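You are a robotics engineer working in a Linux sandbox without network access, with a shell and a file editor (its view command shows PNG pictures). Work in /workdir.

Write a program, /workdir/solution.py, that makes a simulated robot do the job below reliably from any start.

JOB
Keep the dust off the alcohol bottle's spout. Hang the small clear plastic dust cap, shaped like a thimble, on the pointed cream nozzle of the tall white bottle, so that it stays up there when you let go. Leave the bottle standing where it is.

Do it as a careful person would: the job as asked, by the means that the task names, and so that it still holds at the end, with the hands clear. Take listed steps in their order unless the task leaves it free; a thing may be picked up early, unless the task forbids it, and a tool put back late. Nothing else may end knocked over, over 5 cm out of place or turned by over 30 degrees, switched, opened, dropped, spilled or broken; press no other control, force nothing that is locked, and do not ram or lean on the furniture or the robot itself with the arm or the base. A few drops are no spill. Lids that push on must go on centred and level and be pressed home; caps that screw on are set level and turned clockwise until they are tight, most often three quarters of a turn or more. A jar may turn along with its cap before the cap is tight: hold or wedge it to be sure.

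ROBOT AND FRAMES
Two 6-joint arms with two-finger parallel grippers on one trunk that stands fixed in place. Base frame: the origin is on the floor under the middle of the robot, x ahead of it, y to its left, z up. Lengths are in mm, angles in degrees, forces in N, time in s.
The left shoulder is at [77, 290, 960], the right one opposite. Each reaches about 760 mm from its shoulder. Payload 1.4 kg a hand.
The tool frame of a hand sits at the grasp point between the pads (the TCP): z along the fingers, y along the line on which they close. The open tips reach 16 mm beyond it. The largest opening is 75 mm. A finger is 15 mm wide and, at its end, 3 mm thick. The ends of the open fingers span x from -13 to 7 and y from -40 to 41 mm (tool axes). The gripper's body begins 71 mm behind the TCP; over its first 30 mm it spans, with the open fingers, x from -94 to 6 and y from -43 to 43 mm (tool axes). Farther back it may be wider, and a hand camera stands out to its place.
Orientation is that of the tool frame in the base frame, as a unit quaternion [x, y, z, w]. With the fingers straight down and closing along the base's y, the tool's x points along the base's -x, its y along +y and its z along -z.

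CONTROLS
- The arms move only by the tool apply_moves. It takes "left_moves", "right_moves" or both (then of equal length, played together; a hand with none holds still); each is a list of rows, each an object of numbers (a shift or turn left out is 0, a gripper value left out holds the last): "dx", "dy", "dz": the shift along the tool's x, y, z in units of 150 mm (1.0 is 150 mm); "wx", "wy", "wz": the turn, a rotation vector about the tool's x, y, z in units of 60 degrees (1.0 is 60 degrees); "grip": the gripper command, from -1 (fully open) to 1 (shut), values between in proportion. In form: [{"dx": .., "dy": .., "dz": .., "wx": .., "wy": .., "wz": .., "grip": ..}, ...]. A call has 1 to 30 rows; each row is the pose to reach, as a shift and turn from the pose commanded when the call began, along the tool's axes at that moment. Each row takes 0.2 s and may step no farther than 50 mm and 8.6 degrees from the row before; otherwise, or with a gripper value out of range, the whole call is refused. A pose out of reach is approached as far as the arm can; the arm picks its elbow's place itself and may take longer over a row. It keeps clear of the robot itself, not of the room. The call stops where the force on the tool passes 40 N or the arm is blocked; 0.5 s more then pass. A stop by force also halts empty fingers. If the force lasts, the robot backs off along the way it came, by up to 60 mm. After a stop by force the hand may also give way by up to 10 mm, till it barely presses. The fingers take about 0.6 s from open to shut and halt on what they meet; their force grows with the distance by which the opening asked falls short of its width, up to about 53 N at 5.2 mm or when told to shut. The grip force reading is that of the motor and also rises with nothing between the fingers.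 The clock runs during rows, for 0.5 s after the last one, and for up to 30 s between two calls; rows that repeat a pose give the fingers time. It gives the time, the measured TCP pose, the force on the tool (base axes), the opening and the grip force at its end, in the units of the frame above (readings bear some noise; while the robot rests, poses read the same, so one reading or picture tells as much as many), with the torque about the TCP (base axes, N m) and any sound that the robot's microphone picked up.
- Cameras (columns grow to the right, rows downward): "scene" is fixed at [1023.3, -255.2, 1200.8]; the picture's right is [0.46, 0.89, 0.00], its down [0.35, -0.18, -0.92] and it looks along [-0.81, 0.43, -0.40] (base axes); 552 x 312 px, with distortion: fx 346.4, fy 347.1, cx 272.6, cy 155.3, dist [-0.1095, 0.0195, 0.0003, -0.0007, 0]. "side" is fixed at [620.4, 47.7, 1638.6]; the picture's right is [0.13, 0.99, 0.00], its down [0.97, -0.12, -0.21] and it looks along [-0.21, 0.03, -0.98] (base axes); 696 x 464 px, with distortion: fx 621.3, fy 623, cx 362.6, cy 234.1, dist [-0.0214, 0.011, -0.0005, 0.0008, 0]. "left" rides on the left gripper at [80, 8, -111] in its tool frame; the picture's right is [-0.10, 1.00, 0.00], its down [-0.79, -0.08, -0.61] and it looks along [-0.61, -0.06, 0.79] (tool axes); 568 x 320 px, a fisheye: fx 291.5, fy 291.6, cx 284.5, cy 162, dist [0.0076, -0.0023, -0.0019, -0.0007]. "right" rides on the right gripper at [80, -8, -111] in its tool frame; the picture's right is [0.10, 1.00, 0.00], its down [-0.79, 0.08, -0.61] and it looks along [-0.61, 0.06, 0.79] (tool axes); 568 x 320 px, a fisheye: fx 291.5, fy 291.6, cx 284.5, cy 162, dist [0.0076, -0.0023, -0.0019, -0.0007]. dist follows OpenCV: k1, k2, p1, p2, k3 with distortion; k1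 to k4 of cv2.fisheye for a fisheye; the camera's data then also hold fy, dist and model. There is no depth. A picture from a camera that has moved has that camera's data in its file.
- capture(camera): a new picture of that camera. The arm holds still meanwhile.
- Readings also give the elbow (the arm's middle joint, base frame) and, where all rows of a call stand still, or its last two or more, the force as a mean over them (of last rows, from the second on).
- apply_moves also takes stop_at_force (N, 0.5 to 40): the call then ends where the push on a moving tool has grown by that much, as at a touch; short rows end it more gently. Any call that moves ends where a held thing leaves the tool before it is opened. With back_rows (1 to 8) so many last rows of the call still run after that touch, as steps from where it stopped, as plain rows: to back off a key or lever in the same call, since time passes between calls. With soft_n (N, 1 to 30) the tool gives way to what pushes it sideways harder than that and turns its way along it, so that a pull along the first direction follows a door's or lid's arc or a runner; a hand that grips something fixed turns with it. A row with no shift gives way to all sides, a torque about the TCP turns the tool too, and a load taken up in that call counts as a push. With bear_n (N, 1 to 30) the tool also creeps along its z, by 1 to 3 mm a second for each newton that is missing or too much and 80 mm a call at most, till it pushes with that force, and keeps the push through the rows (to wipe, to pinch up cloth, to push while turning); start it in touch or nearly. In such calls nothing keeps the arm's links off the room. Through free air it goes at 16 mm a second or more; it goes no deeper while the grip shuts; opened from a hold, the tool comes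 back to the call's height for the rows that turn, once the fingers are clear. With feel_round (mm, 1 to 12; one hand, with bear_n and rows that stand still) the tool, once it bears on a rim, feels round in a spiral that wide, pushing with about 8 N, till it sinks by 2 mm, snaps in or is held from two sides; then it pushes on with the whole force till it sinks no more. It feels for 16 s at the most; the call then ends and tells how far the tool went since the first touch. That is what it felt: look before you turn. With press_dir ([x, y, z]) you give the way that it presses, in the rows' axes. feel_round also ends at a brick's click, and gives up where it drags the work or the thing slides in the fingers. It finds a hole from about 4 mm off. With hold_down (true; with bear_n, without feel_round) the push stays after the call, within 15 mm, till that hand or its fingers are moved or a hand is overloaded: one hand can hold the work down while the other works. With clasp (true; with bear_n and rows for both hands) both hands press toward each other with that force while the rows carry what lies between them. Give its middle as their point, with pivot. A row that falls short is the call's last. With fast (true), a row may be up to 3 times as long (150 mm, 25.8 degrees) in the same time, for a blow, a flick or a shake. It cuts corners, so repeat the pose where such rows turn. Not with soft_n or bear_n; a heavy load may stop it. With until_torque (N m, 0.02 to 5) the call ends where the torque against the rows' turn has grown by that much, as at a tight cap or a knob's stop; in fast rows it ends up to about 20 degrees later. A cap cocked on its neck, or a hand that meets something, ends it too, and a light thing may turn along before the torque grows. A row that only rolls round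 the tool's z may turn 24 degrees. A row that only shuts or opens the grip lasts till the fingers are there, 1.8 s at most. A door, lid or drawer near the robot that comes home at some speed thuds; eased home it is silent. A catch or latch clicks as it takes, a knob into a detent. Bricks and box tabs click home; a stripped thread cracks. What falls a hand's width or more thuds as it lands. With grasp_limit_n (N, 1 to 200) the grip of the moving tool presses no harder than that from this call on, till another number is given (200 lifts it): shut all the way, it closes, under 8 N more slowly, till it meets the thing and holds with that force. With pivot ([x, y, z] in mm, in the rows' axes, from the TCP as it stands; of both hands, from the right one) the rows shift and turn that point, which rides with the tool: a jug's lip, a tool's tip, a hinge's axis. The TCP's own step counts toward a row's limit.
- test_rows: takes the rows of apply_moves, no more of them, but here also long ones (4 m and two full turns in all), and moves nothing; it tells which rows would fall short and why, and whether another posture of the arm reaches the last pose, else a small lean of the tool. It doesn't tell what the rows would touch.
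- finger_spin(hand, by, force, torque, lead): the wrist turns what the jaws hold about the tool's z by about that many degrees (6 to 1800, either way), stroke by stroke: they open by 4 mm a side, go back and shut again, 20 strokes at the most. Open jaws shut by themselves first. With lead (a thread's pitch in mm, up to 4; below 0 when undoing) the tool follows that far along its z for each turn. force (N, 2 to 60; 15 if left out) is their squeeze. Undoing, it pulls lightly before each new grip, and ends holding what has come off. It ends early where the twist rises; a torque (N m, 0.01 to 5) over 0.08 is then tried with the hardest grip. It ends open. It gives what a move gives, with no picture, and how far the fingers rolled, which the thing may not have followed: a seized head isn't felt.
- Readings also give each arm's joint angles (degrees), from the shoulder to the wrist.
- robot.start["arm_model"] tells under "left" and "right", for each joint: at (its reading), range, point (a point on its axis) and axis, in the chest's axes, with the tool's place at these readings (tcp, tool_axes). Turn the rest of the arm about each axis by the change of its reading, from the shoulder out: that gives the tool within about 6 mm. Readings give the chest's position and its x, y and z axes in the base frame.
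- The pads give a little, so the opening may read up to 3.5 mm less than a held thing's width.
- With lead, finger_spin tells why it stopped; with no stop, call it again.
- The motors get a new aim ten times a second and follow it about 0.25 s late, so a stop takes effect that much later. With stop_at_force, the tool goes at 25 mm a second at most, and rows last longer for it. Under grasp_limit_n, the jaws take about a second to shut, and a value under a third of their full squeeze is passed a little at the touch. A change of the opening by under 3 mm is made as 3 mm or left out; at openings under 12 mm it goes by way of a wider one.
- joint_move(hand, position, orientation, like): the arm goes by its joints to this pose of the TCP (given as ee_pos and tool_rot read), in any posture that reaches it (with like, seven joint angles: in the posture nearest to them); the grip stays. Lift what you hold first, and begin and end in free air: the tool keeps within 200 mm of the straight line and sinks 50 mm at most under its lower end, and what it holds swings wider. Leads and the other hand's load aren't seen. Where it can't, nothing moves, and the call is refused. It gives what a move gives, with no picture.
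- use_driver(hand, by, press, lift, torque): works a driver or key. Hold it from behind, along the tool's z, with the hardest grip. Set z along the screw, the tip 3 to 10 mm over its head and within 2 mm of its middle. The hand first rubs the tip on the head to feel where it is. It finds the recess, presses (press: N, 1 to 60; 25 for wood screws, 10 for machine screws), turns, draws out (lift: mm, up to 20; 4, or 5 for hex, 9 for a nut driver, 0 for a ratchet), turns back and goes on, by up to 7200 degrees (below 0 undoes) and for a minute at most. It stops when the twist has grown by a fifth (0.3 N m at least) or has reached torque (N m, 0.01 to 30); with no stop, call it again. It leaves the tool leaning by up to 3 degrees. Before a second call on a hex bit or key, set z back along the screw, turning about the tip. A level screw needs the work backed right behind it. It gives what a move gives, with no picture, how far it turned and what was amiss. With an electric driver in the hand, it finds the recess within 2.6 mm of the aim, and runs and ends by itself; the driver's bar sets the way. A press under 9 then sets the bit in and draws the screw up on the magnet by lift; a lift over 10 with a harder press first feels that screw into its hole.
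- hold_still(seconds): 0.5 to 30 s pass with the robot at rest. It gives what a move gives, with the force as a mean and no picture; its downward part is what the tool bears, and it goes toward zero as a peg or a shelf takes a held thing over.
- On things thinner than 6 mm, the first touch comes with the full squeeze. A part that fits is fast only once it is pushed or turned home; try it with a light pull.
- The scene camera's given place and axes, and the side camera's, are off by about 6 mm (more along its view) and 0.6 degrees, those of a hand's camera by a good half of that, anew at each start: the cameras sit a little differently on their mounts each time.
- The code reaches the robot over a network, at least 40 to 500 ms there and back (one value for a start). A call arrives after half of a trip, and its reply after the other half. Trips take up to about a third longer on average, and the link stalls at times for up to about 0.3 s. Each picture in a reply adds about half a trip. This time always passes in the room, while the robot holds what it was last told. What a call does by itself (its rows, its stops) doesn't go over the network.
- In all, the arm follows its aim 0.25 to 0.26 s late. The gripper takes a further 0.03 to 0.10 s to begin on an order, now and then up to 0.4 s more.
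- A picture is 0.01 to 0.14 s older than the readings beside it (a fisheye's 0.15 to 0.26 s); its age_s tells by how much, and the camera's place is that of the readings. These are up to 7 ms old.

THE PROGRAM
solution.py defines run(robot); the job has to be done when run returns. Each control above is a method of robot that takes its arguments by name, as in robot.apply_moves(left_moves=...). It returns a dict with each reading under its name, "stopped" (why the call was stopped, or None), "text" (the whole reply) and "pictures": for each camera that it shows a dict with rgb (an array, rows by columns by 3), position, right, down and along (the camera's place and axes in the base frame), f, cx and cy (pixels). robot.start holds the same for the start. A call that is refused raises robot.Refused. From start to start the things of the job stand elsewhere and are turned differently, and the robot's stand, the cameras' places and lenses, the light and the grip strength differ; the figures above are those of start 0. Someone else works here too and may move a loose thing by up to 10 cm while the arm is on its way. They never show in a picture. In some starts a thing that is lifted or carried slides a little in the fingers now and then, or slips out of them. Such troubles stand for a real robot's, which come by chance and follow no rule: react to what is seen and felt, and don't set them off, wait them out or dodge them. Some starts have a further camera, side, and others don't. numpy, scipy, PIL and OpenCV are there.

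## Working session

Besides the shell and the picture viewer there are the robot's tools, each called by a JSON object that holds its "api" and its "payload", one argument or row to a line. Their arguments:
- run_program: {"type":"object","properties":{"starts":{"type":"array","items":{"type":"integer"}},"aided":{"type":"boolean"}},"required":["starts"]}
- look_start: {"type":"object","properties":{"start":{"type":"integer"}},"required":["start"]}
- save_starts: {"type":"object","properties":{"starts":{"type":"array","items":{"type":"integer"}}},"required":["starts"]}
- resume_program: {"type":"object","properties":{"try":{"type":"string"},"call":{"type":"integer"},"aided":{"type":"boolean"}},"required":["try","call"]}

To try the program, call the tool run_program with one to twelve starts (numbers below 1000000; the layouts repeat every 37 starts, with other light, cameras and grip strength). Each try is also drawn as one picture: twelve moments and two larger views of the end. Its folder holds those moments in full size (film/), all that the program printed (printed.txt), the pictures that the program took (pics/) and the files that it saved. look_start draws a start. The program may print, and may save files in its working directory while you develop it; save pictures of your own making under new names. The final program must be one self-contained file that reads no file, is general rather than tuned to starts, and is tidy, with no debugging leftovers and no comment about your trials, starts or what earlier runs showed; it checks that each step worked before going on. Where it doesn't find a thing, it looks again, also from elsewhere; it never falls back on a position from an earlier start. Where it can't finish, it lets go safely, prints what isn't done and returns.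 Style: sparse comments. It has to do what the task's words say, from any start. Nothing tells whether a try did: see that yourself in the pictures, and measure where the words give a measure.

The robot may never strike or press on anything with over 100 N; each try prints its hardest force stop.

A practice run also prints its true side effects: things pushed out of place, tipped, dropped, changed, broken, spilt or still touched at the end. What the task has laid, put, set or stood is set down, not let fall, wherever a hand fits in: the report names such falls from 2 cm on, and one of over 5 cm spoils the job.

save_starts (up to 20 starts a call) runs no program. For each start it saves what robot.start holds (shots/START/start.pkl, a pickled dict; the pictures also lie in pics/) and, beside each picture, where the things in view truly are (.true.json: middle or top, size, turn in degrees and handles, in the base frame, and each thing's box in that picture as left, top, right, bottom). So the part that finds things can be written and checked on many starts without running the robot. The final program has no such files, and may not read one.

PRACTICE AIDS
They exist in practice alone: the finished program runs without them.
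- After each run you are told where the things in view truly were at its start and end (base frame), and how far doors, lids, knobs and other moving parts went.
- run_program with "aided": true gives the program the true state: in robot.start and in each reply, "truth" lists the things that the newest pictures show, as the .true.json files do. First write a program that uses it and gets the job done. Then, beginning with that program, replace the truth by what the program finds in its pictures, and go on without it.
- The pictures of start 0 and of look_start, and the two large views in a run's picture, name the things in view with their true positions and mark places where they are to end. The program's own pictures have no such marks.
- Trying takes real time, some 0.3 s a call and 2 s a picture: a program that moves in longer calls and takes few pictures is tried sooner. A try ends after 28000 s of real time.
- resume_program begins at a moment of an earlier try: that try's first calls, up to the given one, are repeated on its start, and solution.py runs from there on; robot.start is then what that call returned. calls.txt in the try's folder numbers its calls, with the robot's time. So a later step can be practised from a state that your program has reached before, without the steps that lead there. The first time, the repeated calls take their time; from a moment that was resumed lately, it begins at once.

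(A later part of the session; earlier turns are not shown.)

View /workdir/runs/041_start830298/film.png

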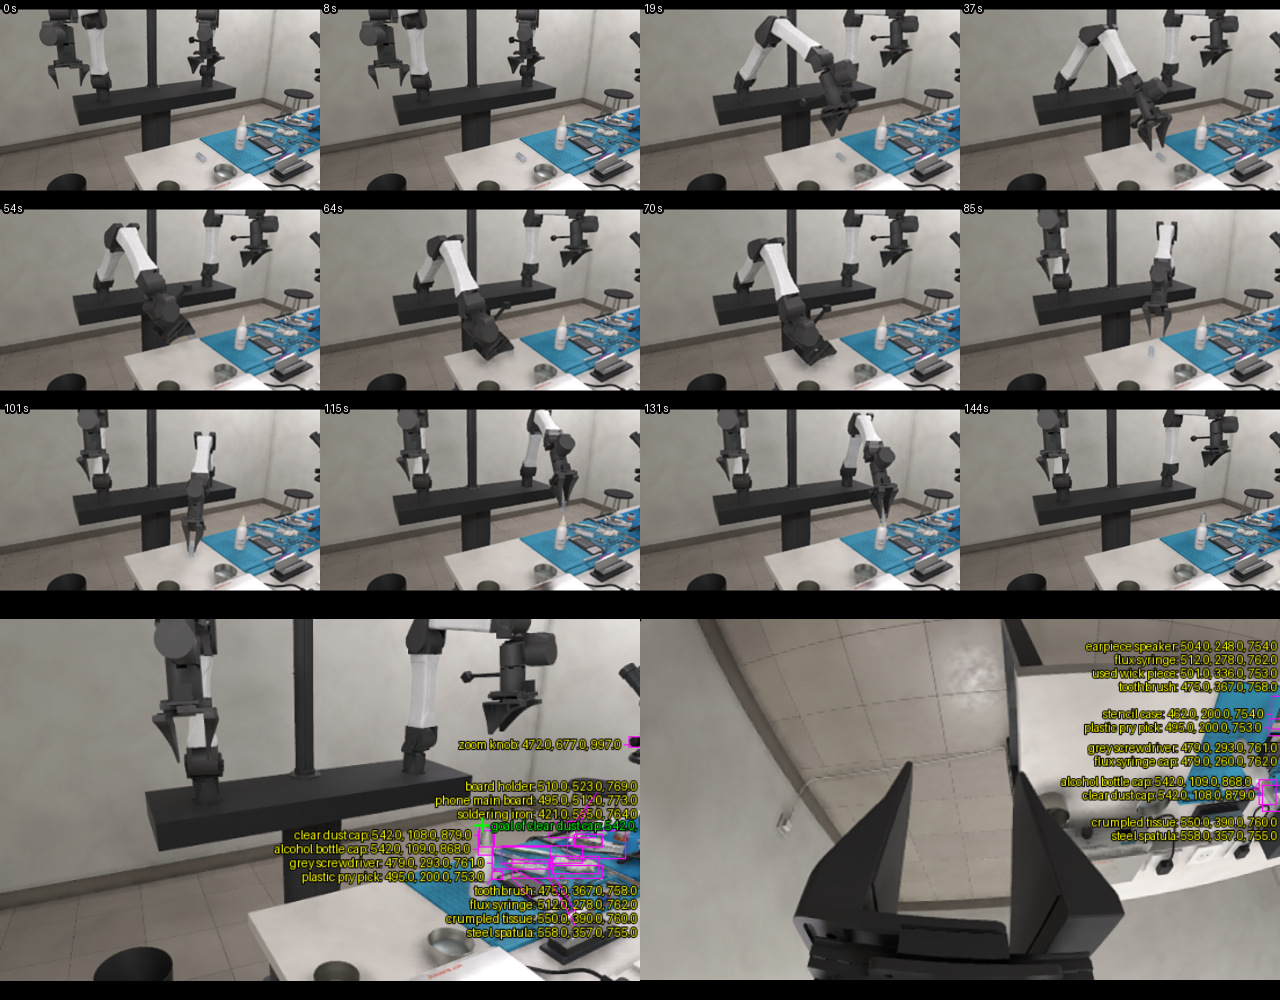

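{"api": "run_program", "payload": {
  "starts": [190229,329905,623496,488269,846575,352575,711289,375475,734103,743654,683192,150632]
}}

```text
start 190229: the program ran to its end; ended at 178 s after 70 calls; force stops 0; side effects: none; picture: runs/042_start190229/film.png
truly, at the start (base frame, mm): clear dust cap middle [587.0, -20.0, 761.0], turned -90.0 degrees; alcohol bottle cap middle [619.0, 141.0, 868.0], turned 148.0 degrees; stencil case middle [512.0, 250.0, 754.0], turned -90.0 degrees; plastic pry pick middle [545.0, 250.0, 753.0], turned -90.0 degrees; grey screwdriver middle [528.0, 343.0, 761.0], turned 125.0 degrees; flux syringe cap middle [529.0, 310.0, 762.0], turned 118.0 degrees; alcohol bottle middle [619.0, 141.0, 806.0], turned 148.0 degrees; earpiece speaker middle [554.0, 298.0, 754.0], turned -89.0 degrees; flux syringe middle [562.0, 328.0, 762.0], turned 118.0 degrees; phone battery middle [617.0, 270.0, 760.0], turned -91.0 degrees; used wick piece middle [551.0, 386.0, 753.0], turned -90.0 degrees; opened phone middle [629.0, 268.0, 757.0], turned -91.0 degrees; toothbrush middle [525.0, 417.0, 758.0], turned 129.0 degrees
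truly, at the end (base frame, mm): clear dust cap middle [618.0, 141.0, 879.0], turned -161.0 degrees; alcohol bottle cap middle [619.0, 141.0, 868.0], turned 148.0 degrees; grey screwdriver middle [528.0, 343.0, 761.0], turned 125.0 degrees; flux syringe cap middle [529.0, 310.0, 762.0], turned 118.0 degrees; toothbrush middle [525.0, 417.0, 758.0], turned 129.0 degrees; stencil case middle [512.0, 250.0, 754.0], turned -90.0 degrees; used wick piece middle [551.0, 386.0, 753.0], turned -90.0 degrees; flux syringe middle [562.0, 328.0, 762.0], turned 118.0 degrees; earpiece speaker middle [554.0, 298.0, 754.0], turned -89.0 degrees; plastic pry pick middle [545.0, 250.0, 753.0], turned -90.0 degrees; soldering iron middle [471.0, 605.0, 764.0], turned 180.0 degrees; steel spatula middle [608.0, 407.0, 755.0], turned 128.0 degrees; crumpled tissue middle [600.0, 440.0, 760.0]; phone main board middle [545.0, 562.0, 773.0], turned -64.0 degrees; soldering iron cord middle [491.0, 495.0, 687.0]; board holder middle [560.0, 573.0, 769.0], turned -64.0 degrees
truly, parts that move: plate temperature dial turns from 0 (shut) to 270 (open) degrees: 0 at the start, 0 to 0 on the way, 0 at the end; preheating plate switch turns from 0 (shut) to 44 (open) degrees: -0 at the start, -0 to -0 on the way, -0 at the end; tweezers arm turns from 0 (shut) to 3 (open) degrees: -0 at the start, -0 to -0 on the way, -0 at the end
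The cap hangs on the nozzle.

start 329905: the program ran to its end; ended at 138 s after 61 calls; force stops 0; side effects: none; picture: runs/042_start329905/film.png
truly, at the start (base frame, mm): clear dust cap middle [587.0, -70.0, 761.0], turned -90.0 degrees; alcohol bottle cap middle [583.0, 87.0, 868.0], turned 82.0 degrees; stencil case middle [512.0, 200.0, 754.0], turned -90.0 degrees; alcohol bottle middle [583.0, 87.0, 806.0], turned 82.0 degrees; grey screwdriver middle [528.0, 293.0, 761.0], turned 125.0 degrees; flux syringe cap middle [529.0, 260.0, 762.0], turned 118.0 degrees; plastic pry pick middle [545.0, 200.0, 753.0], turned -90.0 degrees; earpiece speaker middle [554.0, 248.0, 754.0], turned -89.0 degrees; flux syringe middle [562.0, 278.0, 762.0], turned 118.0 degrees; phone battery middle [617.0, 220.0, 760.0], turned -91.0 degrees; used wick piece middle [551.0, 336.0, 753.0], turned -90.0 degrees; toothbrush middle [525.0, 367.0, 758.0], turned 129.0 degrees; opened phone middle [629.0, 218.0, 757.0], turned -91.0 degrees; flex cable middle [633.0, 289.0, 755.0], turned -90.0 degrees
truly, at the end (base frame, mm): clear dust cap middle [583.0, 87.0, 879.0], turned -154.0 degrees; alcohol bottle cap middle [583.0, 87.0, 868.0], turned 82.0 degrees; grey screwdriver middle [528.0, 293.0, 761.0], turned 125.0 degrees; toothbrush middle [525.0, 367.0, 758.0], turned 129.0 degrees; soldering iron middle [471.0, 555.0, 764.0], turned 180.0 degrees; flux syringe cap middle [529.0, 260.0, 762.0], turned 118.0 degrees; used wick piece middle [551.0, 336.0, 753.0], turned -90.0 degrees; ring light thumbscrew middle [538.0, 657.0, 971.0], turned to -0.0 degrees (shut 0.0, open 360.0); stencil case middle [512.0, 200.0, 754.0], turned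 -90.0 degrees; flux syringe middle [562.0, 278.0, 762.0], turned 118.0 degrees; zoom knob middle [522.0, 677.0, 997.0], turned to 0.0 degrees (shut 0.0, open 270.0); phone main board middle [545.0, 512.0, 773.0], turned -64.0 degrees; earpiece speaker middle [554.0, 248.0, 754.0], turned -89.0 degrees; board holder middle [560.0, 523.0, 769.0], turned -64.0 degrees; soldering iron cord middle [491.0, 445.0, 687.0]; crumpled tissue middle [600.0, 390.0, 760.0]
truly, parts that move: ring light thumbscrew turns from 0 (shut) to 360 (open) degrees: -0 at the start, -0 to -0 on the way, -0 at the end; zoom knob turns from 0 (shut) to 270 (open) degrees: 0 at the start, 0 to 0 on the way, 0 at the end; plate temperature dial turns from 0 (shut) to 270 (open) degrees: 0 at the start, 0 to 0 on the way, 0 at the end; preheating plate switch turns from 0 (shut) to 44 (open) degrees: -0 at the start, -0 to -0 on the way, -0 at the end; tweezers arm turns from 0 (shut) to 3 (open) degrees: -0 at the start, -0 to -0 on the way, -0 at the end
The cap hangs on the nozzle.

start 623496: the program ran to its end; ended at 157 s after 65 calls; force stops 0; side effects: none; picture: runs/042_start623496/film.png
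truly, at the start (base frame, mm): clear dust cap middle [587.0, -70.0, 761.0], turned -90.0 degrees; alcohol bottle cap middle [563.0, 81.0, 868.0], turned -42.0 degrees; alcohol bottle middle [563.0, 81.0, 806.0], turned -42.0 degrees; stencil case middle [512.0, 200.0, 754.0], turned -90.0 degrees; plastic pry pick middle [545.0, 200.0, 753.0], turned -90.0 degrees; grey screwdriver middle [528.0, 293.0, 761.0], turned 125.0 degrees; flux syringe cap middle [529.0, 260.0, 762.0], turned 118.0 degrees; earpiece speaker middle [554.0, 248.0, 754.0], turned -89.0 degrees
truly, at the end (base frame, mm): clear dust cap middle [563.0, 81.0, 879.0], turned -168.0 degrees; alcohol bottle cap middle [563.0, 81.0, 868.0], turned -42.0 degrees; grey screwdriver middle [528.0, 293.0, 761.0], turned 125.0 degrees; toothbrush middle [525.0, 367.0, 758.0], turned 129.0 degrees; soldering iron middle [471.0, 555.0, 764.0], turned 180.0 degrees; flux syringe cap middle [529.0, 260.0, 762.0], turned 118.0 degrees; used wick piece middle [551.0, 336.0, 753.0], turned -90.0 degrees; zoom knob middle [522.0, 677.0, 997.0], turned to 0.0 degrees (shut 0.0, open 270.0); stencil case middle [512.0, 200.0, 754.0], turned -90.0 degrees; phone main board middle [545.0, 512.0, 773.0], turned -64.0 degrees; flux syringe middle [562.0, 278.0, 762.0], turned 118.0 degrees; earpiece speaker middle [554.0, 248.0, 754.0], turned -89.0 degrees; board holder middle [560.0, 523.0, 769.0], turned -64.0 degrees; soldering iron cord middle [491.0, 445.0, 687.0]; crumpled tissue middle [600.0, 390.0, 760.0]; plastic pry pick middle [545.0, 200.0, 753.0], turned -90.0 degrees
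truly, parts that move: ring light thumbscrew turns from 0 (shut) to 360 (open) degrees: -0 at the start, -0 to -0 on the way, -0 at the end; zoom knob turns from 0 (shut) to 270 (open) degrees: 0 at the start, 0 to 0 on the way, 0 at the end; plate temperature dial turns from 0 (shut) to 270 (open) degrees: 0 at the start, 0 to 0 on the way, 0 at the end; preheating plate switch turns from 0 (shut) to 44 (open) degrees: -0 at the start, -0 to -0 on the way, -0 at the end
The cap hangs on the nozzle.

start 488269: the program ran to its end; ended at 144 s after 68 calls; force stops 0; side effects: none; picture: runs/042_start488269/film.png
truly, at the start (base frame, mm): clear dust cap middle [587.0, -70.0, 761.0], turned -90.0 degrees; alcohol bottle cap middle [516.0, 77.0, 868.0], turned 119.0 degrees; alcohol bottle middle [516.0, 77.0, 806.0], turned 119.0 degrees; stencil case middle [512.0, 200.0, 754.0], turned -90.0 degrees; grey screwdriver middle [529.0, 293.0, 761.0], turned 125.0 degrees; flux syringe cap middle [529.0, 260.0, 762.0], turned 118.0 degrees; plastic pry pick middle [545.0, 200.0, 753.0], turned -90.0 degrees; earpiece speaker middle [554.0, 248.0, 754.0], turned -89.0 degrees; flux syringe middle [562.0, 278.0, 762.0], turned 118.0 degrees; toothbrush middle [525.0, 367.0, 758.0], turned 129.0 degrees; used wick piece middle [551.0, 336.0, 753.0], turned -90.0 degrees; phone battery middle [617.0, 220.0, 760.0], turned -91.0 degrees; opened phone middle [629.0, 218.0, 757.0], turned -91.0 degrees; flex cable middle [633.0, 289.0, 755.0], turned -90.0 degrees; steel spatula middle [608.0, 357.0, 755.0], turned 128.0 degrees; charging board middle [627.0, 314.0, 754.0], turned -90.0 degrees
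truly, at the end (base frame, mm): clear dust cap middle [516.0, 77.0, 879.0], turned -161.0 degrees; alcohol bottle cap middle [516.0, 77.0, 868.0], turned 119.0 degrees; grey screwdriver middle [529.0, 293.0, 761.0], turned 125.0 degrees; toothbrush middle [525.0, 367.0, 758.0], turned 129.0 degrees; soldering iron middle [471.0, 555.0, 764.0], turned 180.0 degrees; flux syringe cap middle [529.0, 260.0, 762.0], turned 118.0 degrees; used wick piece middle [551.0, 336.0, 753.0], turned -90.0 degrees; ring light thumbscrew middle [539.0, 657.0, 971.0], turned to -0.0 degrees (shut 0.0, open 360.0); stencil case middle [512.0, 200.0, 754.0], turned -90.0 degrees; flux syringe middle [562.0, 278.0, 762.0], turned 118.0 degrees; zoom knob middle [522.0, 677.0, 997.0], turned to 0.0 degrees (shut 0.0, open 270.0); phone main board middle [545.0, 512.0, 773.0], turned -64.0 degrees; earpiece speaker middle [554.0, 248.0, 754.0], turned -89.0 degrees; board holder middle [560.0, 523.0, 769.0], turned -64.0 degrees; soldering iron cord middle [491.0, 445.0, 687.0]; plastic pry pick middle [545.0, 200.0, 753.0], turned -90.0 degrees
truly, parts that move: ring light thumbscrew turns from 0 (shut) to 360 (open) degrees: -0 at the start, -0 to -0 on the way, -0 at the end; zoom knob turns from 0 (shut) to 270 (open) degrees: 0 at the start, 0 to 0 on the way, 0 at the end; plate temperature dial turns from 0 (shut) to 270 (open) degrees: 0 at the start, 0 to 0 on the way, 0 at the end; preheating plate switch turns from 0 (shut) to 44 (open) degrees: -0 at the start, -0 to -0 on the way, -0 at the end
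The cap hangs on the nozzle.

start 846575: the program ran to its end; ended at 130 s after 59 calls; force stops 0; side effects: none; picture: runs/042_start846575/film.png
truly, at the start (base frame, mm): clear dust cap middle [537.0, -120.0, 761.0], turned -90.0 degrees; alcohol bottle cap middle [570.0, 0.0, 868.0], turned 137.0 degrees; stencil case middle [462.0, 150.0, 754.0], turned -90.0 degrees; grey screwdriver middle [479.0, 243.0, 761.0], turned 125.0 degrees; flux syringe cap middle [479.0, 210.0, 762.0], turned 118.0 degrees; plastic pry pick middle [495.0, 150.0, 753.0], turned -90.0 degrees; earpiece speaker middle [504.0, 198.0, 754.0], turned -89.0 degrees; flux syringe middle [512.0, 228.0, 762.0], turned 118.0 degrees; alcohol bottle middle [570.0, 0.0, 806.0], turned 137.0 degrees; toothbrush middle [475.0, 317.0, 758.0], turned 129.0 degrees; used wick piece middle [501.0, 286.0, 753.0], turned -90.0 degrees; phone battery middle [567.0, 170.0, 760.0], turned -91.0 degrees; opened phone middle [579.0, 168.0, 757.0], turned -91.0 degrees; flex cable middle [583.0, 239.0, 755.0], turned -90.0 degrees; steel spatula middle [558.0, 307.0, 755.0], turned 128.0 degrees; charging board middle [577.0, 264.0, 754.0], turned -90.0 degrees
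truly, at the end (base frame, mm): clear dust cap middle [570.0, 0.0, 879.0], turned -155.0 degrees; alcohol bottle cap middle [570.0, 0.0, 868.0], turned 137.0 degrees; ring light thumbscrew middle [489.0, 607.0, 971.0], turned to -0.0 degrees (shut 0.0, open 360.0); soldering iron middle [421.0, 505.0, 764.0], turned 180.0 degrees; toothbrush middle [475.0, 317.0, 758.0], turned 129.0 degrees; phone main board middle [495.0, 462.0, 773.0], turned -64.0 degrees; grey screwdriver middle [479.0, 243.0, 761.0], turned 125.0 degrees; board holder middle [510.0, 473.0, 769.0], turned -64.0 degrees; used wick piece middle [501.0, 286.0, 753.0], turned -90.0 degrees; microscope head middle [512.0, 650.0, 1048.0], slid to -0.0 (shut -20.0, open 20.0); holder jaw middle [522.0, 479.0, 771.0], slid to -0.1 (shut -3.0, open 8.0); flux syringe cap middle [479.0, 210.0, 762.0], turned 118.0 degrees; solder wick spool middle [461.0, 555.0, 764.0], turned -90.0 degrees; crumpled tissue middle [550.0, 340.0, 760.0]; flux syringe middle [512.0, 228.0, 762.0], turned 118.0 degrees; soldering iron cord middle [441.0, 395.0, 687.0]
truly, parts that move: ring light thumbscrew turns from 0 (shut) to 360 (open) degrees: -0 at the start, -0 to -0 on the way, -0 at the end; microscope head slides from -20 (shut) to 20 (open) mm: -0 at the start, -0 to -0 on the way, -0 at the end; holder jaw slides from -3 (shut) to 8 (open) mm: -0.1 at the start, -0.1 to -0.1 on the way, -0.1 at the end; plate temperature dial turns from 0 (shut) to 270 (open) degrees: 0 at the start, 0 to 0 on the way, 0 at the end; preheating plate switch turns from 0 (shut) to 44 (open) degrees: -0 at the start, -0 to -0 on the way, -0 at the end; zoom knob turns from 0 (shut) to 270 (open) degrees: 0 at the start, 0 to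 0 on the way, 0 at the end; tweezers arm turns from 0 (shut) to 3 (open) degrees: -0 at the start, -0 to -0 on the way, -0 at the end
The cap hangs on the nozzle.

start 352575: the program ran to its end; ended at 175 s after 73 calls; force stops 0; side effects: none; picture: runs/042_start352575/film.png
truly, at the start (base frame, mm): clear dust cap middle [537.0, -70.0, 761.0], turned -90.0 degrees; alcohol bottle cap middle [488.0, 41.0, 868.0], turned 16.0 degrees; alcohol bottle middle [488.0, 41.0, 806.0], turned 16.0 degrees; stencil case middle [462.0, 200.0, 754.0], turned -90.0 degrees; plastic pry pick middle [495.0, 200.0, 753.0], turned -90.0 degrees; flux syringe cap middle [479.0, 260.0, 762.0], turned 118.0 degrees; grey screwdriver middle [479.0, 293.0, 761.0], turned 125.0 degrees; earpiece speaker middle [504.0, 248.0, 754.0], turned -89.0 degrees; flux syringe middle [512.0, 278.0, 762.0], turned 118.0 degrees; phone battery middle [567.0, 220.0, 760.0], turned -91.0 degrees; opened phone middle [579.0, 218.0, 757.0], turned -91.0 degrees; used wick piece middle [501.0, 336.0, 753.0], turned -90.0 degrees; toothbrush middle [475.0, 367.0, 758.0], turned 129.0 degrees; scrap shield middle [643.0, -253.0, 755.0], turned -120.0 degrees; steel dipping dish middle [655.0, -60.0, 764.0], turned -90.0 degrees; scrap tin middle [655.0, -260.0, 768.0], turned -90.0 degrees
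truly, at the end (base frame, mm): clear dust cap middle [488.0, 41.0, 879.0], turned -166.0 degrees; alcohol bottle cap middle [488.0, 41.0, 868.0], turned 16.0 degrees; toothbrush middle [475.0, 367.0, 758.0], turned 129.0 degrees; grey screwdriver middle [479.0, 293.0, 761.0], turned 125.0 degrees; flux syringe cap middle [479.0, 260.0, 762.0], turned 118.0 degrees; used wick piece middle [501.0, 336.0, 753.0], turned -90.0 degrees; soldering iron middle [421.0, 555.0, 764.0], turned 180.0 degrees; flux syringe middle [512.0, 278.0, 762.0], turned 118.0 degrees; ring light thumbscrew middle [489.0, 657.0, 971.0], turned to -0.0 degrees (shut 0.0, open 360.0); phone main board middle [495.0, 512.0, 773.0], turned -64.0 degrees; stencil case middle [462.0, 200.0, 754.0], turned -90.0 degrees; zoom knob middle [472.0, 677.0, 997.0], turned to 0.0 degrees (shut 0.0, open 270.0); earpiece speaker middle [504.0, 248.0, 754.0], turned -89.0 degrees; crumpled tissue middle [550.0, 390.0, 760.0]; board holder middle [510.0, 523.0, 769.0], turned -64.0 degrees; steel spatula middle [558.0, 357.0, 755.0], turned 128.0 degrees
truly, parts that move: ring light thumbscrew turns from 0 (shut) to 360 (open) degrees: -0 at the start, -0 to -0 on the way, -0 at the end; zoom knob turns from 0 (shut) to 270 (open) degrees: 0 at the start, 0 to 0 on the way, 0 at the end; plate temperature dial turns from 0 (shut) to 270 (open) degrees: 0 at the start, 0 to 0 on the way, 0 at the end; preheating plate switch turns from 0 (shut) to 44 (open) degrees: -0 at the start, -0 to -0 on the way, -0 at the end; tweezers arm turns from 0 (shut) to 3 (open) degrees: -0 at the start, -0 to -0 on the way, -0 at the end
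The cap hangs on the nozzle.

start 711289: the program ran to its end; ended at 143 s after 66 calls; force stops 0; side effects: none; picture: runs/042_start711289/film.png
truly, at the start (base frame, mm): clear dust cap middle [587.0, -70.0, 761.0], turned -90.0 degrees; alcohol bottle cap middle [579.0, 52.0, 868.0], turned 9.0 degrees; stencil case middle [512.0, 200.0, 754.0], turned -90.0 degrees; grey screwdriver middle [529.0, 293.0, 761.0], turned 125.0 degrees; flux syringe cap middle [529.0, 260.0, 762.0], turned 118.0 degrees; plastic pry pick middle [545.0, 200.0, 753.0], turned -90.0 degrees; alcohol bottle middle [579.0, 52.0, 806.0], turned 9.0 degrees; earpiece speaker middle [554.0, 248.0, 754.0], turned -89.0 degrees; flux syringe middle [562.0, 278.0, 762.0], turned 118.0 degrees; toothbrush middle [525.0, 367.0, 758.0], turned 129.0 degrees; phone battery middle [617.0, 220.0, 760.0], turned -91.0 degrees; opened phone middle [629.0, 218.0, 757.0], turned -91.0 degrees; flex cable middle [633.0, 289.0, 755.0], turned -90.0 degrees; steel spatula middle [608.0, 357.0, 755.0], turned 128.0 degrees; charging board middle [627.0, 314.0, 754.0], turned -90.0 degrees
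truly, at the end (base frame, mm): clear dust cap middle [579.0, 52.0, 879.0], turned -164.0 degrees; alcohol bottle cap middle [579.0, 52.0, 868.0], turned 9.0 degrees; grey screwdriver middle [529.0, 293.0, 761.0], turned 125.0 degrees; toothbrush middle [525.0, 367.0, 758.0], turned 129.0 degrees; flux syringe cap middle [529.0, 260.0, 762.0], turned 118.0 degrees; used wick piece middle [551.0, 336.0, 753.0], turned -90.0 degrees; stencil case middle [512.0, 200.0, 754.0], turned -90.0 degrees; flux syringe middle [562.0, 278.0, 762.0], turned 118.0 degrees; earpiece speaker middle [554.0, 248.0, 754.0], turned -89.0 degrees; board holder middle [560.0, 523.0, 769.0], turned -64.0 degrees; soldering iron cord middle [491.0, 445.0, 687.0]; crumpled tissue middle [600.0, 390.0, 760.0]; plastic pry pick middle [545.0, 200.0, 753.0], turned -90.0 degrees; steel spatula middle [608.0, 357.0, 755.0], turned 128.0 degrees; charging board middle [627.0, 314.0, 754.0], turned -90.0 degrees; green film scrap middle [637.0, 344.0, 753.0], turned -90.0 degrees
truly, parts that move: ring light thumbscrew turns from 0 (shut) to 360 (open) degrees: -0 at the start, -0 to -0 on the way, -0 at the end; zoom knob turns from 0 (shut) to 270 (open) degrees: 0 at the start, 0 to 0 on the way, 0 at the end; plate temperature dial turns from 0 (shut) to 270 (open) degrees: 0 at the start, 0 to 0 on the way, 0 at the end; preheating plate switch turns from 0 (shut) to 44 (open) degrees: -0 at the start, -0 to -0 on the way, -0 at the end; tweezers arm turns from 0 (shut) to 3 (open) degrees: -0 at the start, -0 to -0 on the way, -0 at the end
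The cap hangs on the nozzle.

start 375475: the program ran to its end; ended at 190 s after 80 calls; force stops 0; side effects: none; picture: runs/042_start375475/film.png
truly, at the start (base frame, mm): clear dust cap middle [637.0, -70.0, 761.0], turned -90.0 degrees; alcohol bottle cap middle [673.0, 52.0, 868.0], turned 168.0 degrees; stencil case middle [562.0, 200.0, 754.0], turned -90.0 degrees; grey screwdriver middle [579.0, 293.0, 761.0], turned 125.0 degrees; flux syringe cap middle [579.0, 260.0, 762.0], turned 118.0 degrees; plastic pry pick middle [595.0, 200.0, 753.0], turned -90.0 degrees
truly, at the end (base frame, mm): clear dust cap middle [673.0, 52.0, 879.0], turned -174.0 degrees; alcohol bottle cap middle [673.0, 52.0, 868.0], turned 168.0 degrees; grey screwdriver middle [579.0, 293.0, 761.0], turned 125.0 degrees; toothbrush middle [575.0, 367.0, 758.0], turned 129.0 degrees; soldering iron middle [521.0, 555.0, 764.0], turned 180.0 degrees; flux syringe cap middle [579.0, 260.0, 762.0], turned 118.0 degrees; stencil case middle [562.0, 200.0, 754.0], turned -90.0 degrees; phone main board middle [595.0, 512.0, 773.0], turned -64.0 degrees; flux syringe middle [612.0, 278.0, 762.0], turned 118.0 degrees; earpiece speaker middle [604.0, 248.0, 754.0], turned -89.0 degrees; soldering iron cord middle [541.0, 445.0, 687.0]; board holder middle [610.0, 523.0, 769.0], turned -64.0 degrees; plastic pry pick middle [595.0, 200.0, 753.0], turned -90.0 degrees; crumpled tissue middle [650.0, 390.0, 760.0]; steel spatula middle [658.0, 357.0, 755.0], turned 128.0 degrees
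truly, parts that move: ring light thumbscrew turns from 0 (shut) to 360 (open) degrees: -0 at the start, -0 to -0 on the way, -0 at the end; zoom knob turns from 0 (shut) to 270 (open) degrees: 0 at the start, 0 to 0 on the way, 0 at the end; holder jaw slides from -3 (shut) to 8 (open) mm: -0.1 at the start, -0.1 to -0.1 on the way, -0.1 at the end; plate temperature dial turns from 0 (shut) to 270 (open) degrees: 0 at the start, 0 to 0 on the way, 0 at the end; preheating plate switch turns from 0 (shut) to 44 (open) degrees: -0 at the start, -0 to -0 on the way, -0 at the end; tweezers arm turns from 0 (shut) to 3 (open) degrees: -0 at the start, -0 to -0 on the way, -0 at the end
The cap hangs on the nozzle.

start 734103: the program ran to its end; ended at 150 s after 64 calls; force stops 0; side effects: none; picture: runs/042_start734103/film.png
truly, at the start (base frame, mm): clear dust cap middle [587.0, -120.0, 761.0], turned -90.0 degrees; alcohol bottle cap middle [650.0, 55.0, 868.0], turned 14.0 degrees; stencil case middle [512.0, 150.0, 754.0], turned -90.0 degrees; grey screwdriver middle [529.0, 243.0, 761.0], turned 125.0 degrees; flux syringe cap middle [529.0, 210.0, 762.0], turned 118.0 degrees; plastic pry pick middle [545.0, 150.0, 753.0], turned -90.0 degrees; earpiece speaker middle [554.0, 198.0, 754.0], turned -89.0 degrees; flux syringe middle [562.0, 228.0, 762.0], turned 118.0 degrees; toothbrush middle [525.0, 317.0, 758.0], turned 129.0 degrees; used wick piece middle [551.0, 286.0, 753.0], turned -90.0 degrees; phone battery middle [617.0, 170.0, 760.0], turned -91.0 degrees; alcohol bottle middle [650.0, 55.0, 806.0], turned 14.0 degrees; opened phone middle [629.0, 168.0, 757.0], turned -91.0 degrees; flex cable middle [633.0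, 239.0, 755.0], turned -90.0 degrees; steel spatula middle [608.0, 307.0, 755.0], turned 128.0 degrees; charging board middle [627.0, 264.0, 754.0], turned -90.0 degrees
truly, at the end (base frame, mm): clear dust cap middle [650.0, 55.0, 879.0], turned -164.0 degrees; alcohol bottle cap middle [650.0, 55.0, 868.0], turned 14.0 degrees; soldering iron middle [471.0, 505.0, 764.0], turned 180.0 degrees; toothbrush middle [525.0, 317.0, 758.0], turned 129.0 degrees; grey screwdriver middle [529.0, 243.0, 761.0], turned 125.0 degrees; phone main board middle [545.0, 462.0, 773.0], turned -64.0 degrees; used wick piece middle [551.0, 286.0, 753.0], turned -90.0 degrees; board holder middle [560.0, 473.0, 769.0], turned -64.0 degrees; flux syringe cap middle [529.0, 210.0, 762.0], turned 118.0 degrees; solder wick spool middle [511.0, 555.0, 764.0], turned -90.0 degrees; copper wick end middle [550.0, 506.0, 765.0], turned to 0.0 degrees (shut -60.0, open 60.0); holder jaw middle [572.0, 479.0, 771.0], slid to -0.1 (shut -3.0, open 8.0); soldering iron cord middle [491.0, 395.0, 687.0]; flux syringe middle [562.0, 228.0, 762.0], turned 118.0 degrees; crumpled tissue middle [600.0, 340.0, 760.0]; stencil case middle [512.0, 150.0, 754.0], turned -90.0 degrees
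truly, parts that move: ring light thumbscrew turns from 0 (shut) to 360 (open) degrees: -0 at the start, -0 to -0 on the way, -0 at the end; zoom knob turns from 0 (shut) to 270 (open) degrees: 0 at the start, 0 to 0 on the way, 0 at the end; microscope head slides from -20 (shut) to 20 (open) mm: -0 at the start, -0 to -0 on the way, -0 at the end; copper wick end turns from -60 (shut) to 60 (open) degrees: 0 at the start, 0 to 0 on the way, 0 at the end; holder jaw slides from -3 (shut) to 8 (open) mm: -0.1 at the start, -0.1 to -0.1 on the way, -0.1 at the end; plate temperature dial turns from 0 (shut) to 270 (open) degrees: 0 at the start, 0 to 0 on the way, 0 at the end; preheating plate switch turns from 0 (shut) to 44 (open) degrees: -0 at the start, -0 to -0 on the way, -0 at the end; tweezers arm turns from 0 (shut) to 3 (open) degrees: -0 at the start, -0 to -0 on the way, -0 at the end
The cap hangs on the nozzle.

start 743654: the program ran to its end; ended at 151 s after 67 calls; force stops 0; side effects: none; picture: runs/042_start743654/film.png
truly, at the start (base frame, mm): clear dust cap middle [587.0, -20.0, 761.0], turned -90.0 degrees; alcohol bottle cap middle [615.0, 99.0, 868.0], turned -132.0 degrees; stencil case middle [512.0, 250.0, 754.0], turned -90.0 degrees; plastic pry pick middle [545.0, 250.0, 753.0], turned -90.0 degrees; grey screwdriver middle [529.0, 343.0, 761.0], turned 125.0 degrees; flux syringe cap middle [529.0, 310.0, 762.0], turned 118.0 degrees; alcohol bottle middle [615.0, 99.0, 806.0], turned -132.0 degrees; earpiece speaker middle [554.0, 298.0, 754.0], turned -89.0 degrees; flux syringe middle [562.0, 328.0, 762.0], turned 118.0 degrees; phone battery middle [617.0, 270.0, 760.0], turned -91.0 degrees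; used wick piece middle [551.0, 386.0, 753.0], turned -90.0 degrees; opened phone middle [629.0, 268.0, 757.0], turned -91.0 degrees; toothbrush middle [525.0, 417.0, 758.0], turned 129.0 degrees
truly, at the end (base frame, mm): clear dust cap middle [615.0, 99.0, 879.0], turned -161.0 degrees; alcohol bottle cap middle [615.0, 99.0, 868.0], turned -132.0 degrees; grey screwdriver middle [529.0, 343.0, 761.0], turned 125.0 degrees; toothbrush middle [525.0, 417.0, 758.0], turned 129.0 degrees; flux syringe cap middle [529.0, 310.0, 762.0], turned 118.0 degrees; stencil case middle [512.0, 250.0, 754.0], turned -90.0 degrees; used wick piece middle [551.0, 386.0, 753.0], turned -90.0 degrees; flux syringe middle [562.0, 328.0, 762.0], turned 118.0 degrees; earpiece speaker middle [554.0, 298.0, 754.0], turned -89.0 degrees; plastic pry pick middle [545.0, 250.0, 753.0], turned -90.0 degrees; soldering iron middle [471.0, 605.0, 764.0], turned 180.0 degrees; phone main board middle [545.0, 562.0, 773.0], turned -64.0 degrees; crumpled tissue middle [600.0, 440.0, 760.0]; steel spatula middle [608.0, 407.0, 755.0], turned 128.0 degrees; soldering iron cord middle [491.0, 495.0, 687.0]; ring light thumbscrew middle [539.0, 707.0, 971.0], turned to -0.0 degrees (shut 0.0, open 360.0)
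truly, parts that move: ring light thumbscrew turns from 0 (shut) to 360 (open) degrees: -0 at the start, -0 to -0 on the way, -0 at the end; plate temperature dial turns from 0 (shut) to 270 (open) degrees: 0 at the start, 0 to 0 on the way, 0 at the end; preheating plate switch turns from 0 (shut) to 44 (open) degrees: -0 at the start, -0 to -0 on the way, -0 at the end; tweezers arm turns from 0 (shut) to 3 (open) degrees: -0 at the start, -0 to -0 on the way, -0 at the end
The cap hangs on the nozzle.

start 683192: the program ran to its end; ended at 140 s after 65 calls; force stops 0; side effects: none; picture: runs/042_start683192/film.png
truly, at the start (base frame, mm): clear dust cap middle [587.0, -70.0, 761.0], turned -90.0 degrees; alcohol bottle cap middle [618.0, 106.0, 868.0], turned 94.0 degrees; stencil case middle [512.0, 200.0, 754.0], turned -90.0 degrees; grey screwdriver middle [528.0, 293.0, 761.0], turned 125.0 degrees; flux syringe cap middle [529.0, 260.0, 762.0], turned 118.0 degrees; plastic pry pick middle [545.0, 200.0, 753.0], turned -90.0 degrees; earpiece speaker middle [554.0, 248.0, 754.0], turned -89.0 degrees; flux syringe middle [562.0, 278.0, 762.0], turned 118.0 degrees; alcohol bottle middle [618.0, 106.0, 806.0], turned 94.0 degrees; toothbrush middle [525.0, 367.0, 758.0], turned 129.0 degrees; used wick piece middle [551.0, 336.0, 753.0], turned -90.0 degrees; phone battery middle [617.0, 220.0, 760.0], turned -91.0 degrees; opened phone middle [629.0, 218.0, 757.0], turned -91.0 degrees; flex cable middle [633.0, 289.0, 755.0], turned -90.0 degrees; steel spatula middle [608.0, 357.0, 755.0], turned 128.0 degrees
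truly, at the end (base frame, mm): clear dust cap middle [618.0, 106.0, 879.0], turned -158.0 degrees; alcohol bottle cap middle [618.0, 106.0, 868.0], turned 94.0 degrees; toothbrush middle [525.0, 367.0, 758.0], turned 129.0 degrees; grey screwdriver middle [528.0, 293.0, 761.0], turned 125.0 degrees; soldering iron middle [471.0, 555.0, 764.0], turned 180.0 degrees; flux syringe cap middle [529.0, 260.0, 762.0], turned 118.0 degrees; used wick piece middle [551.0, 336.0, 753.0], turned -90.0 degrees; phone main board middle [545.0, 512.0, 773.0], turned -64.0 degrees; stencil case middle [512.0, 200.0, 754.0], turned -90.0 degrees; flux syringe middle [562.0, 278.0, 762.0], turned 118.0 degrees; earpiece speaker middle [554.0, 248.0, 754.0], turned -89.0 degrees; board holder middle [560.0, 523.0, 769.0], turned -64.0 degrees; soldering iron cord middle [491.0, 445.0, 687.0]; crumpled tissue middle [600.0, 390.0, 760.0]; plastic pry pick middle [545.0, 200.0, 753.0], turned -90.0 degrees; holder jaw middle [571.0, 529.0, 771.0], slid to -0.1 (shut -3.0, open 8.0)
truly, parts that move: ring light thumbscrew turns from 0 (shut) to 360 (open) degrees: -0 at the start, -0 to -0 on the way, -0 at the end; zoom knob turns from 0 (shut) to 270 (open) degrees: 0 at the start, 0 to 0 on the way, 0 at the end; plate temperature dial turns from 0 (shut) to 270 (open) degrees: 0 at the start, 0 to 0 on the way, 0 at the end; preheating plate switch turns from 0 (shut) to 44 (open) degrees: -0 at the start, -0 to -0 on the way, -0 at the end; tweezers arm turns from 0 (shut) to 3 (open) degrees: -0 at the start, -0 to -0 on the way, -0 at the end; holder jaw slides from -3 (shut) to 8 (open) mm: -0.1 at the start, -0.1 to -0.1 on the way, -0.1 at the end
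The cap hangs on the nozzle.

start 150632: the program ran to its end; ended at 140 s after 67 calls; force stops 0; side effects: none; picture: runs/042_start150632/film.png
truly, at the start (base frame, mm): clear dust cap middle [587.0, -70.0, 761.0], turned -90.0 degrees; alcohol bottle cap middle [526.0, 53.0, 868.0], turned 64.0 degrees; alcohol bottle middle [526.0, 53.0, 806.0], turned 64.0 degrees; stencil case middle [512.0, 200.0, 754.0], turned -90.0 degrees; grey screwdriver middle [529.0, 293.0, 761.0], turned 125.0 degrees; flux syringe cap middle [529.0, 260.0, 762.0], turned 118.0 degrees; plastic pry pick middle [545.0, 200.0, 753.0], turned -90.0 degrees; earpiece speaker middle [554.0, 248.0, 754.0], turned -89.0 degrees; flux syringe middle [562.0, 278.0, 762.0], turned 118.0 degrees; used wick piece middle [551.0, 336.0, 753.0], turned -90.0 degrees; phone battery middle [617.0, 220.0, 760.0], turned -91.0 degrees; toothbrush middle [525.0, 367.0, 758.0], turned 129.0 degrees; opened phone middle [629.0, 218.0, 757.0], turned -91.0 degrees; flex cable middle [633.0, 289.0, 755.0], turned -90.0 degrees; charging board middle [627.0, 314.0, 754.0], turned -90.0 degrees; steel spatula middle [608.0, 357.0, 755.0], turned 128.0 degrees
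truly, at the end (base frame, mm): clear dust cap middle [526.0, 53.0, 879.0], turned -168.0 degrees; alcohol bottle cap middle [526.0, 53.0, 868.0], turned 64.0 degrees; grey screwdriver middle [529.0, 293.0, 761.0], turned 125.0 degrees; toothbrush middle [525.0, 367.0, 758.0], turned 129.0 degrees; soldering iron middle [471.0, 555.0, 764.0], turned 180.0 degrees; flux syringe cap middle [529.0, 260.0, 762.0], turned 118.0 degrees; used wick piece middle [551.0, 336.0, 753.0], turned -90.0 degrees; ring light thumbscrew middle [539.0, 657.0, 971.0], turned to -0.0 degrees (shut 0.0, open 360.0); stencil case middle [512.0, 200.0, 754.0], turned -90.0 degrees; zoom knob middle [522.0, 677.0, 997.0], turned to 0.0 degrees (shut 0.0, open 270.0); flux syringe middle [562.0, 278.0, 762.0], turned 118.0 degrees; phone main board middle [545.0, 512.0, 773.0], turned -64.0 degrees; earpiece speaker middle [554.0, 248.0, 754.0], turned -89.0 degrees; board holder middle [560.0, 523.0, 769.0], turned -64.0 degrees; soldering iron cord middle [491.0, 445.0, 687.0]; crumpled tissue middle [600.0, 390.0, 760.0]
truly, parts that move: ring light thumbscrew turns from 0 (shut) to 360 (open) degrees: -0 at the start, -0 to -0 on the way, -0 at the end; zoom knob turns from 0 (shut) to 270 (open) degrees: 0 at the start, 0 to 0 on the way, 0 at the end; plate temperature dial turns from 0 (shut) to 270 (open) degrees: 0 at the start, 0 to 0 on the way, 0 at the end; preheating plate switch turns from 0 (shut) to 44 (open) degrees: -0 at the start, -0 to -0 on the way, -0 at the end; tweezers arm turns from 0 (shut) to 3 (open) degrees: -0 at the start, -0 to -0 on the way, -0 at the end
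The cap hangs on the nozzle.
```

```bash
cd /workdir && cmp solution.py sol_final_041.py && echo same && python3 -m py_compile solution.py && echo compiles && wc -l solution.py && grep -nE "open\(|pickle|truth|imwrite|np\.load|np\.save" solution.py; ls runs | tail -26
```

```text
same
compiles
1101 solution.py
040_start222293
040_start222317
041_start185392
041_start194035
041_start238558
041_start397554
041_start414013
041_start485878
041_start492147
041_start524726
041_start600183
041_start830298
041_start832792
041_start931250
042_start150632
042_start190229
042_start329905
042_start352575
042_start375475
042_start488269
042_start623496
042_start683192
042_start711289
042_start734103
042_start743654
042_start846575
```

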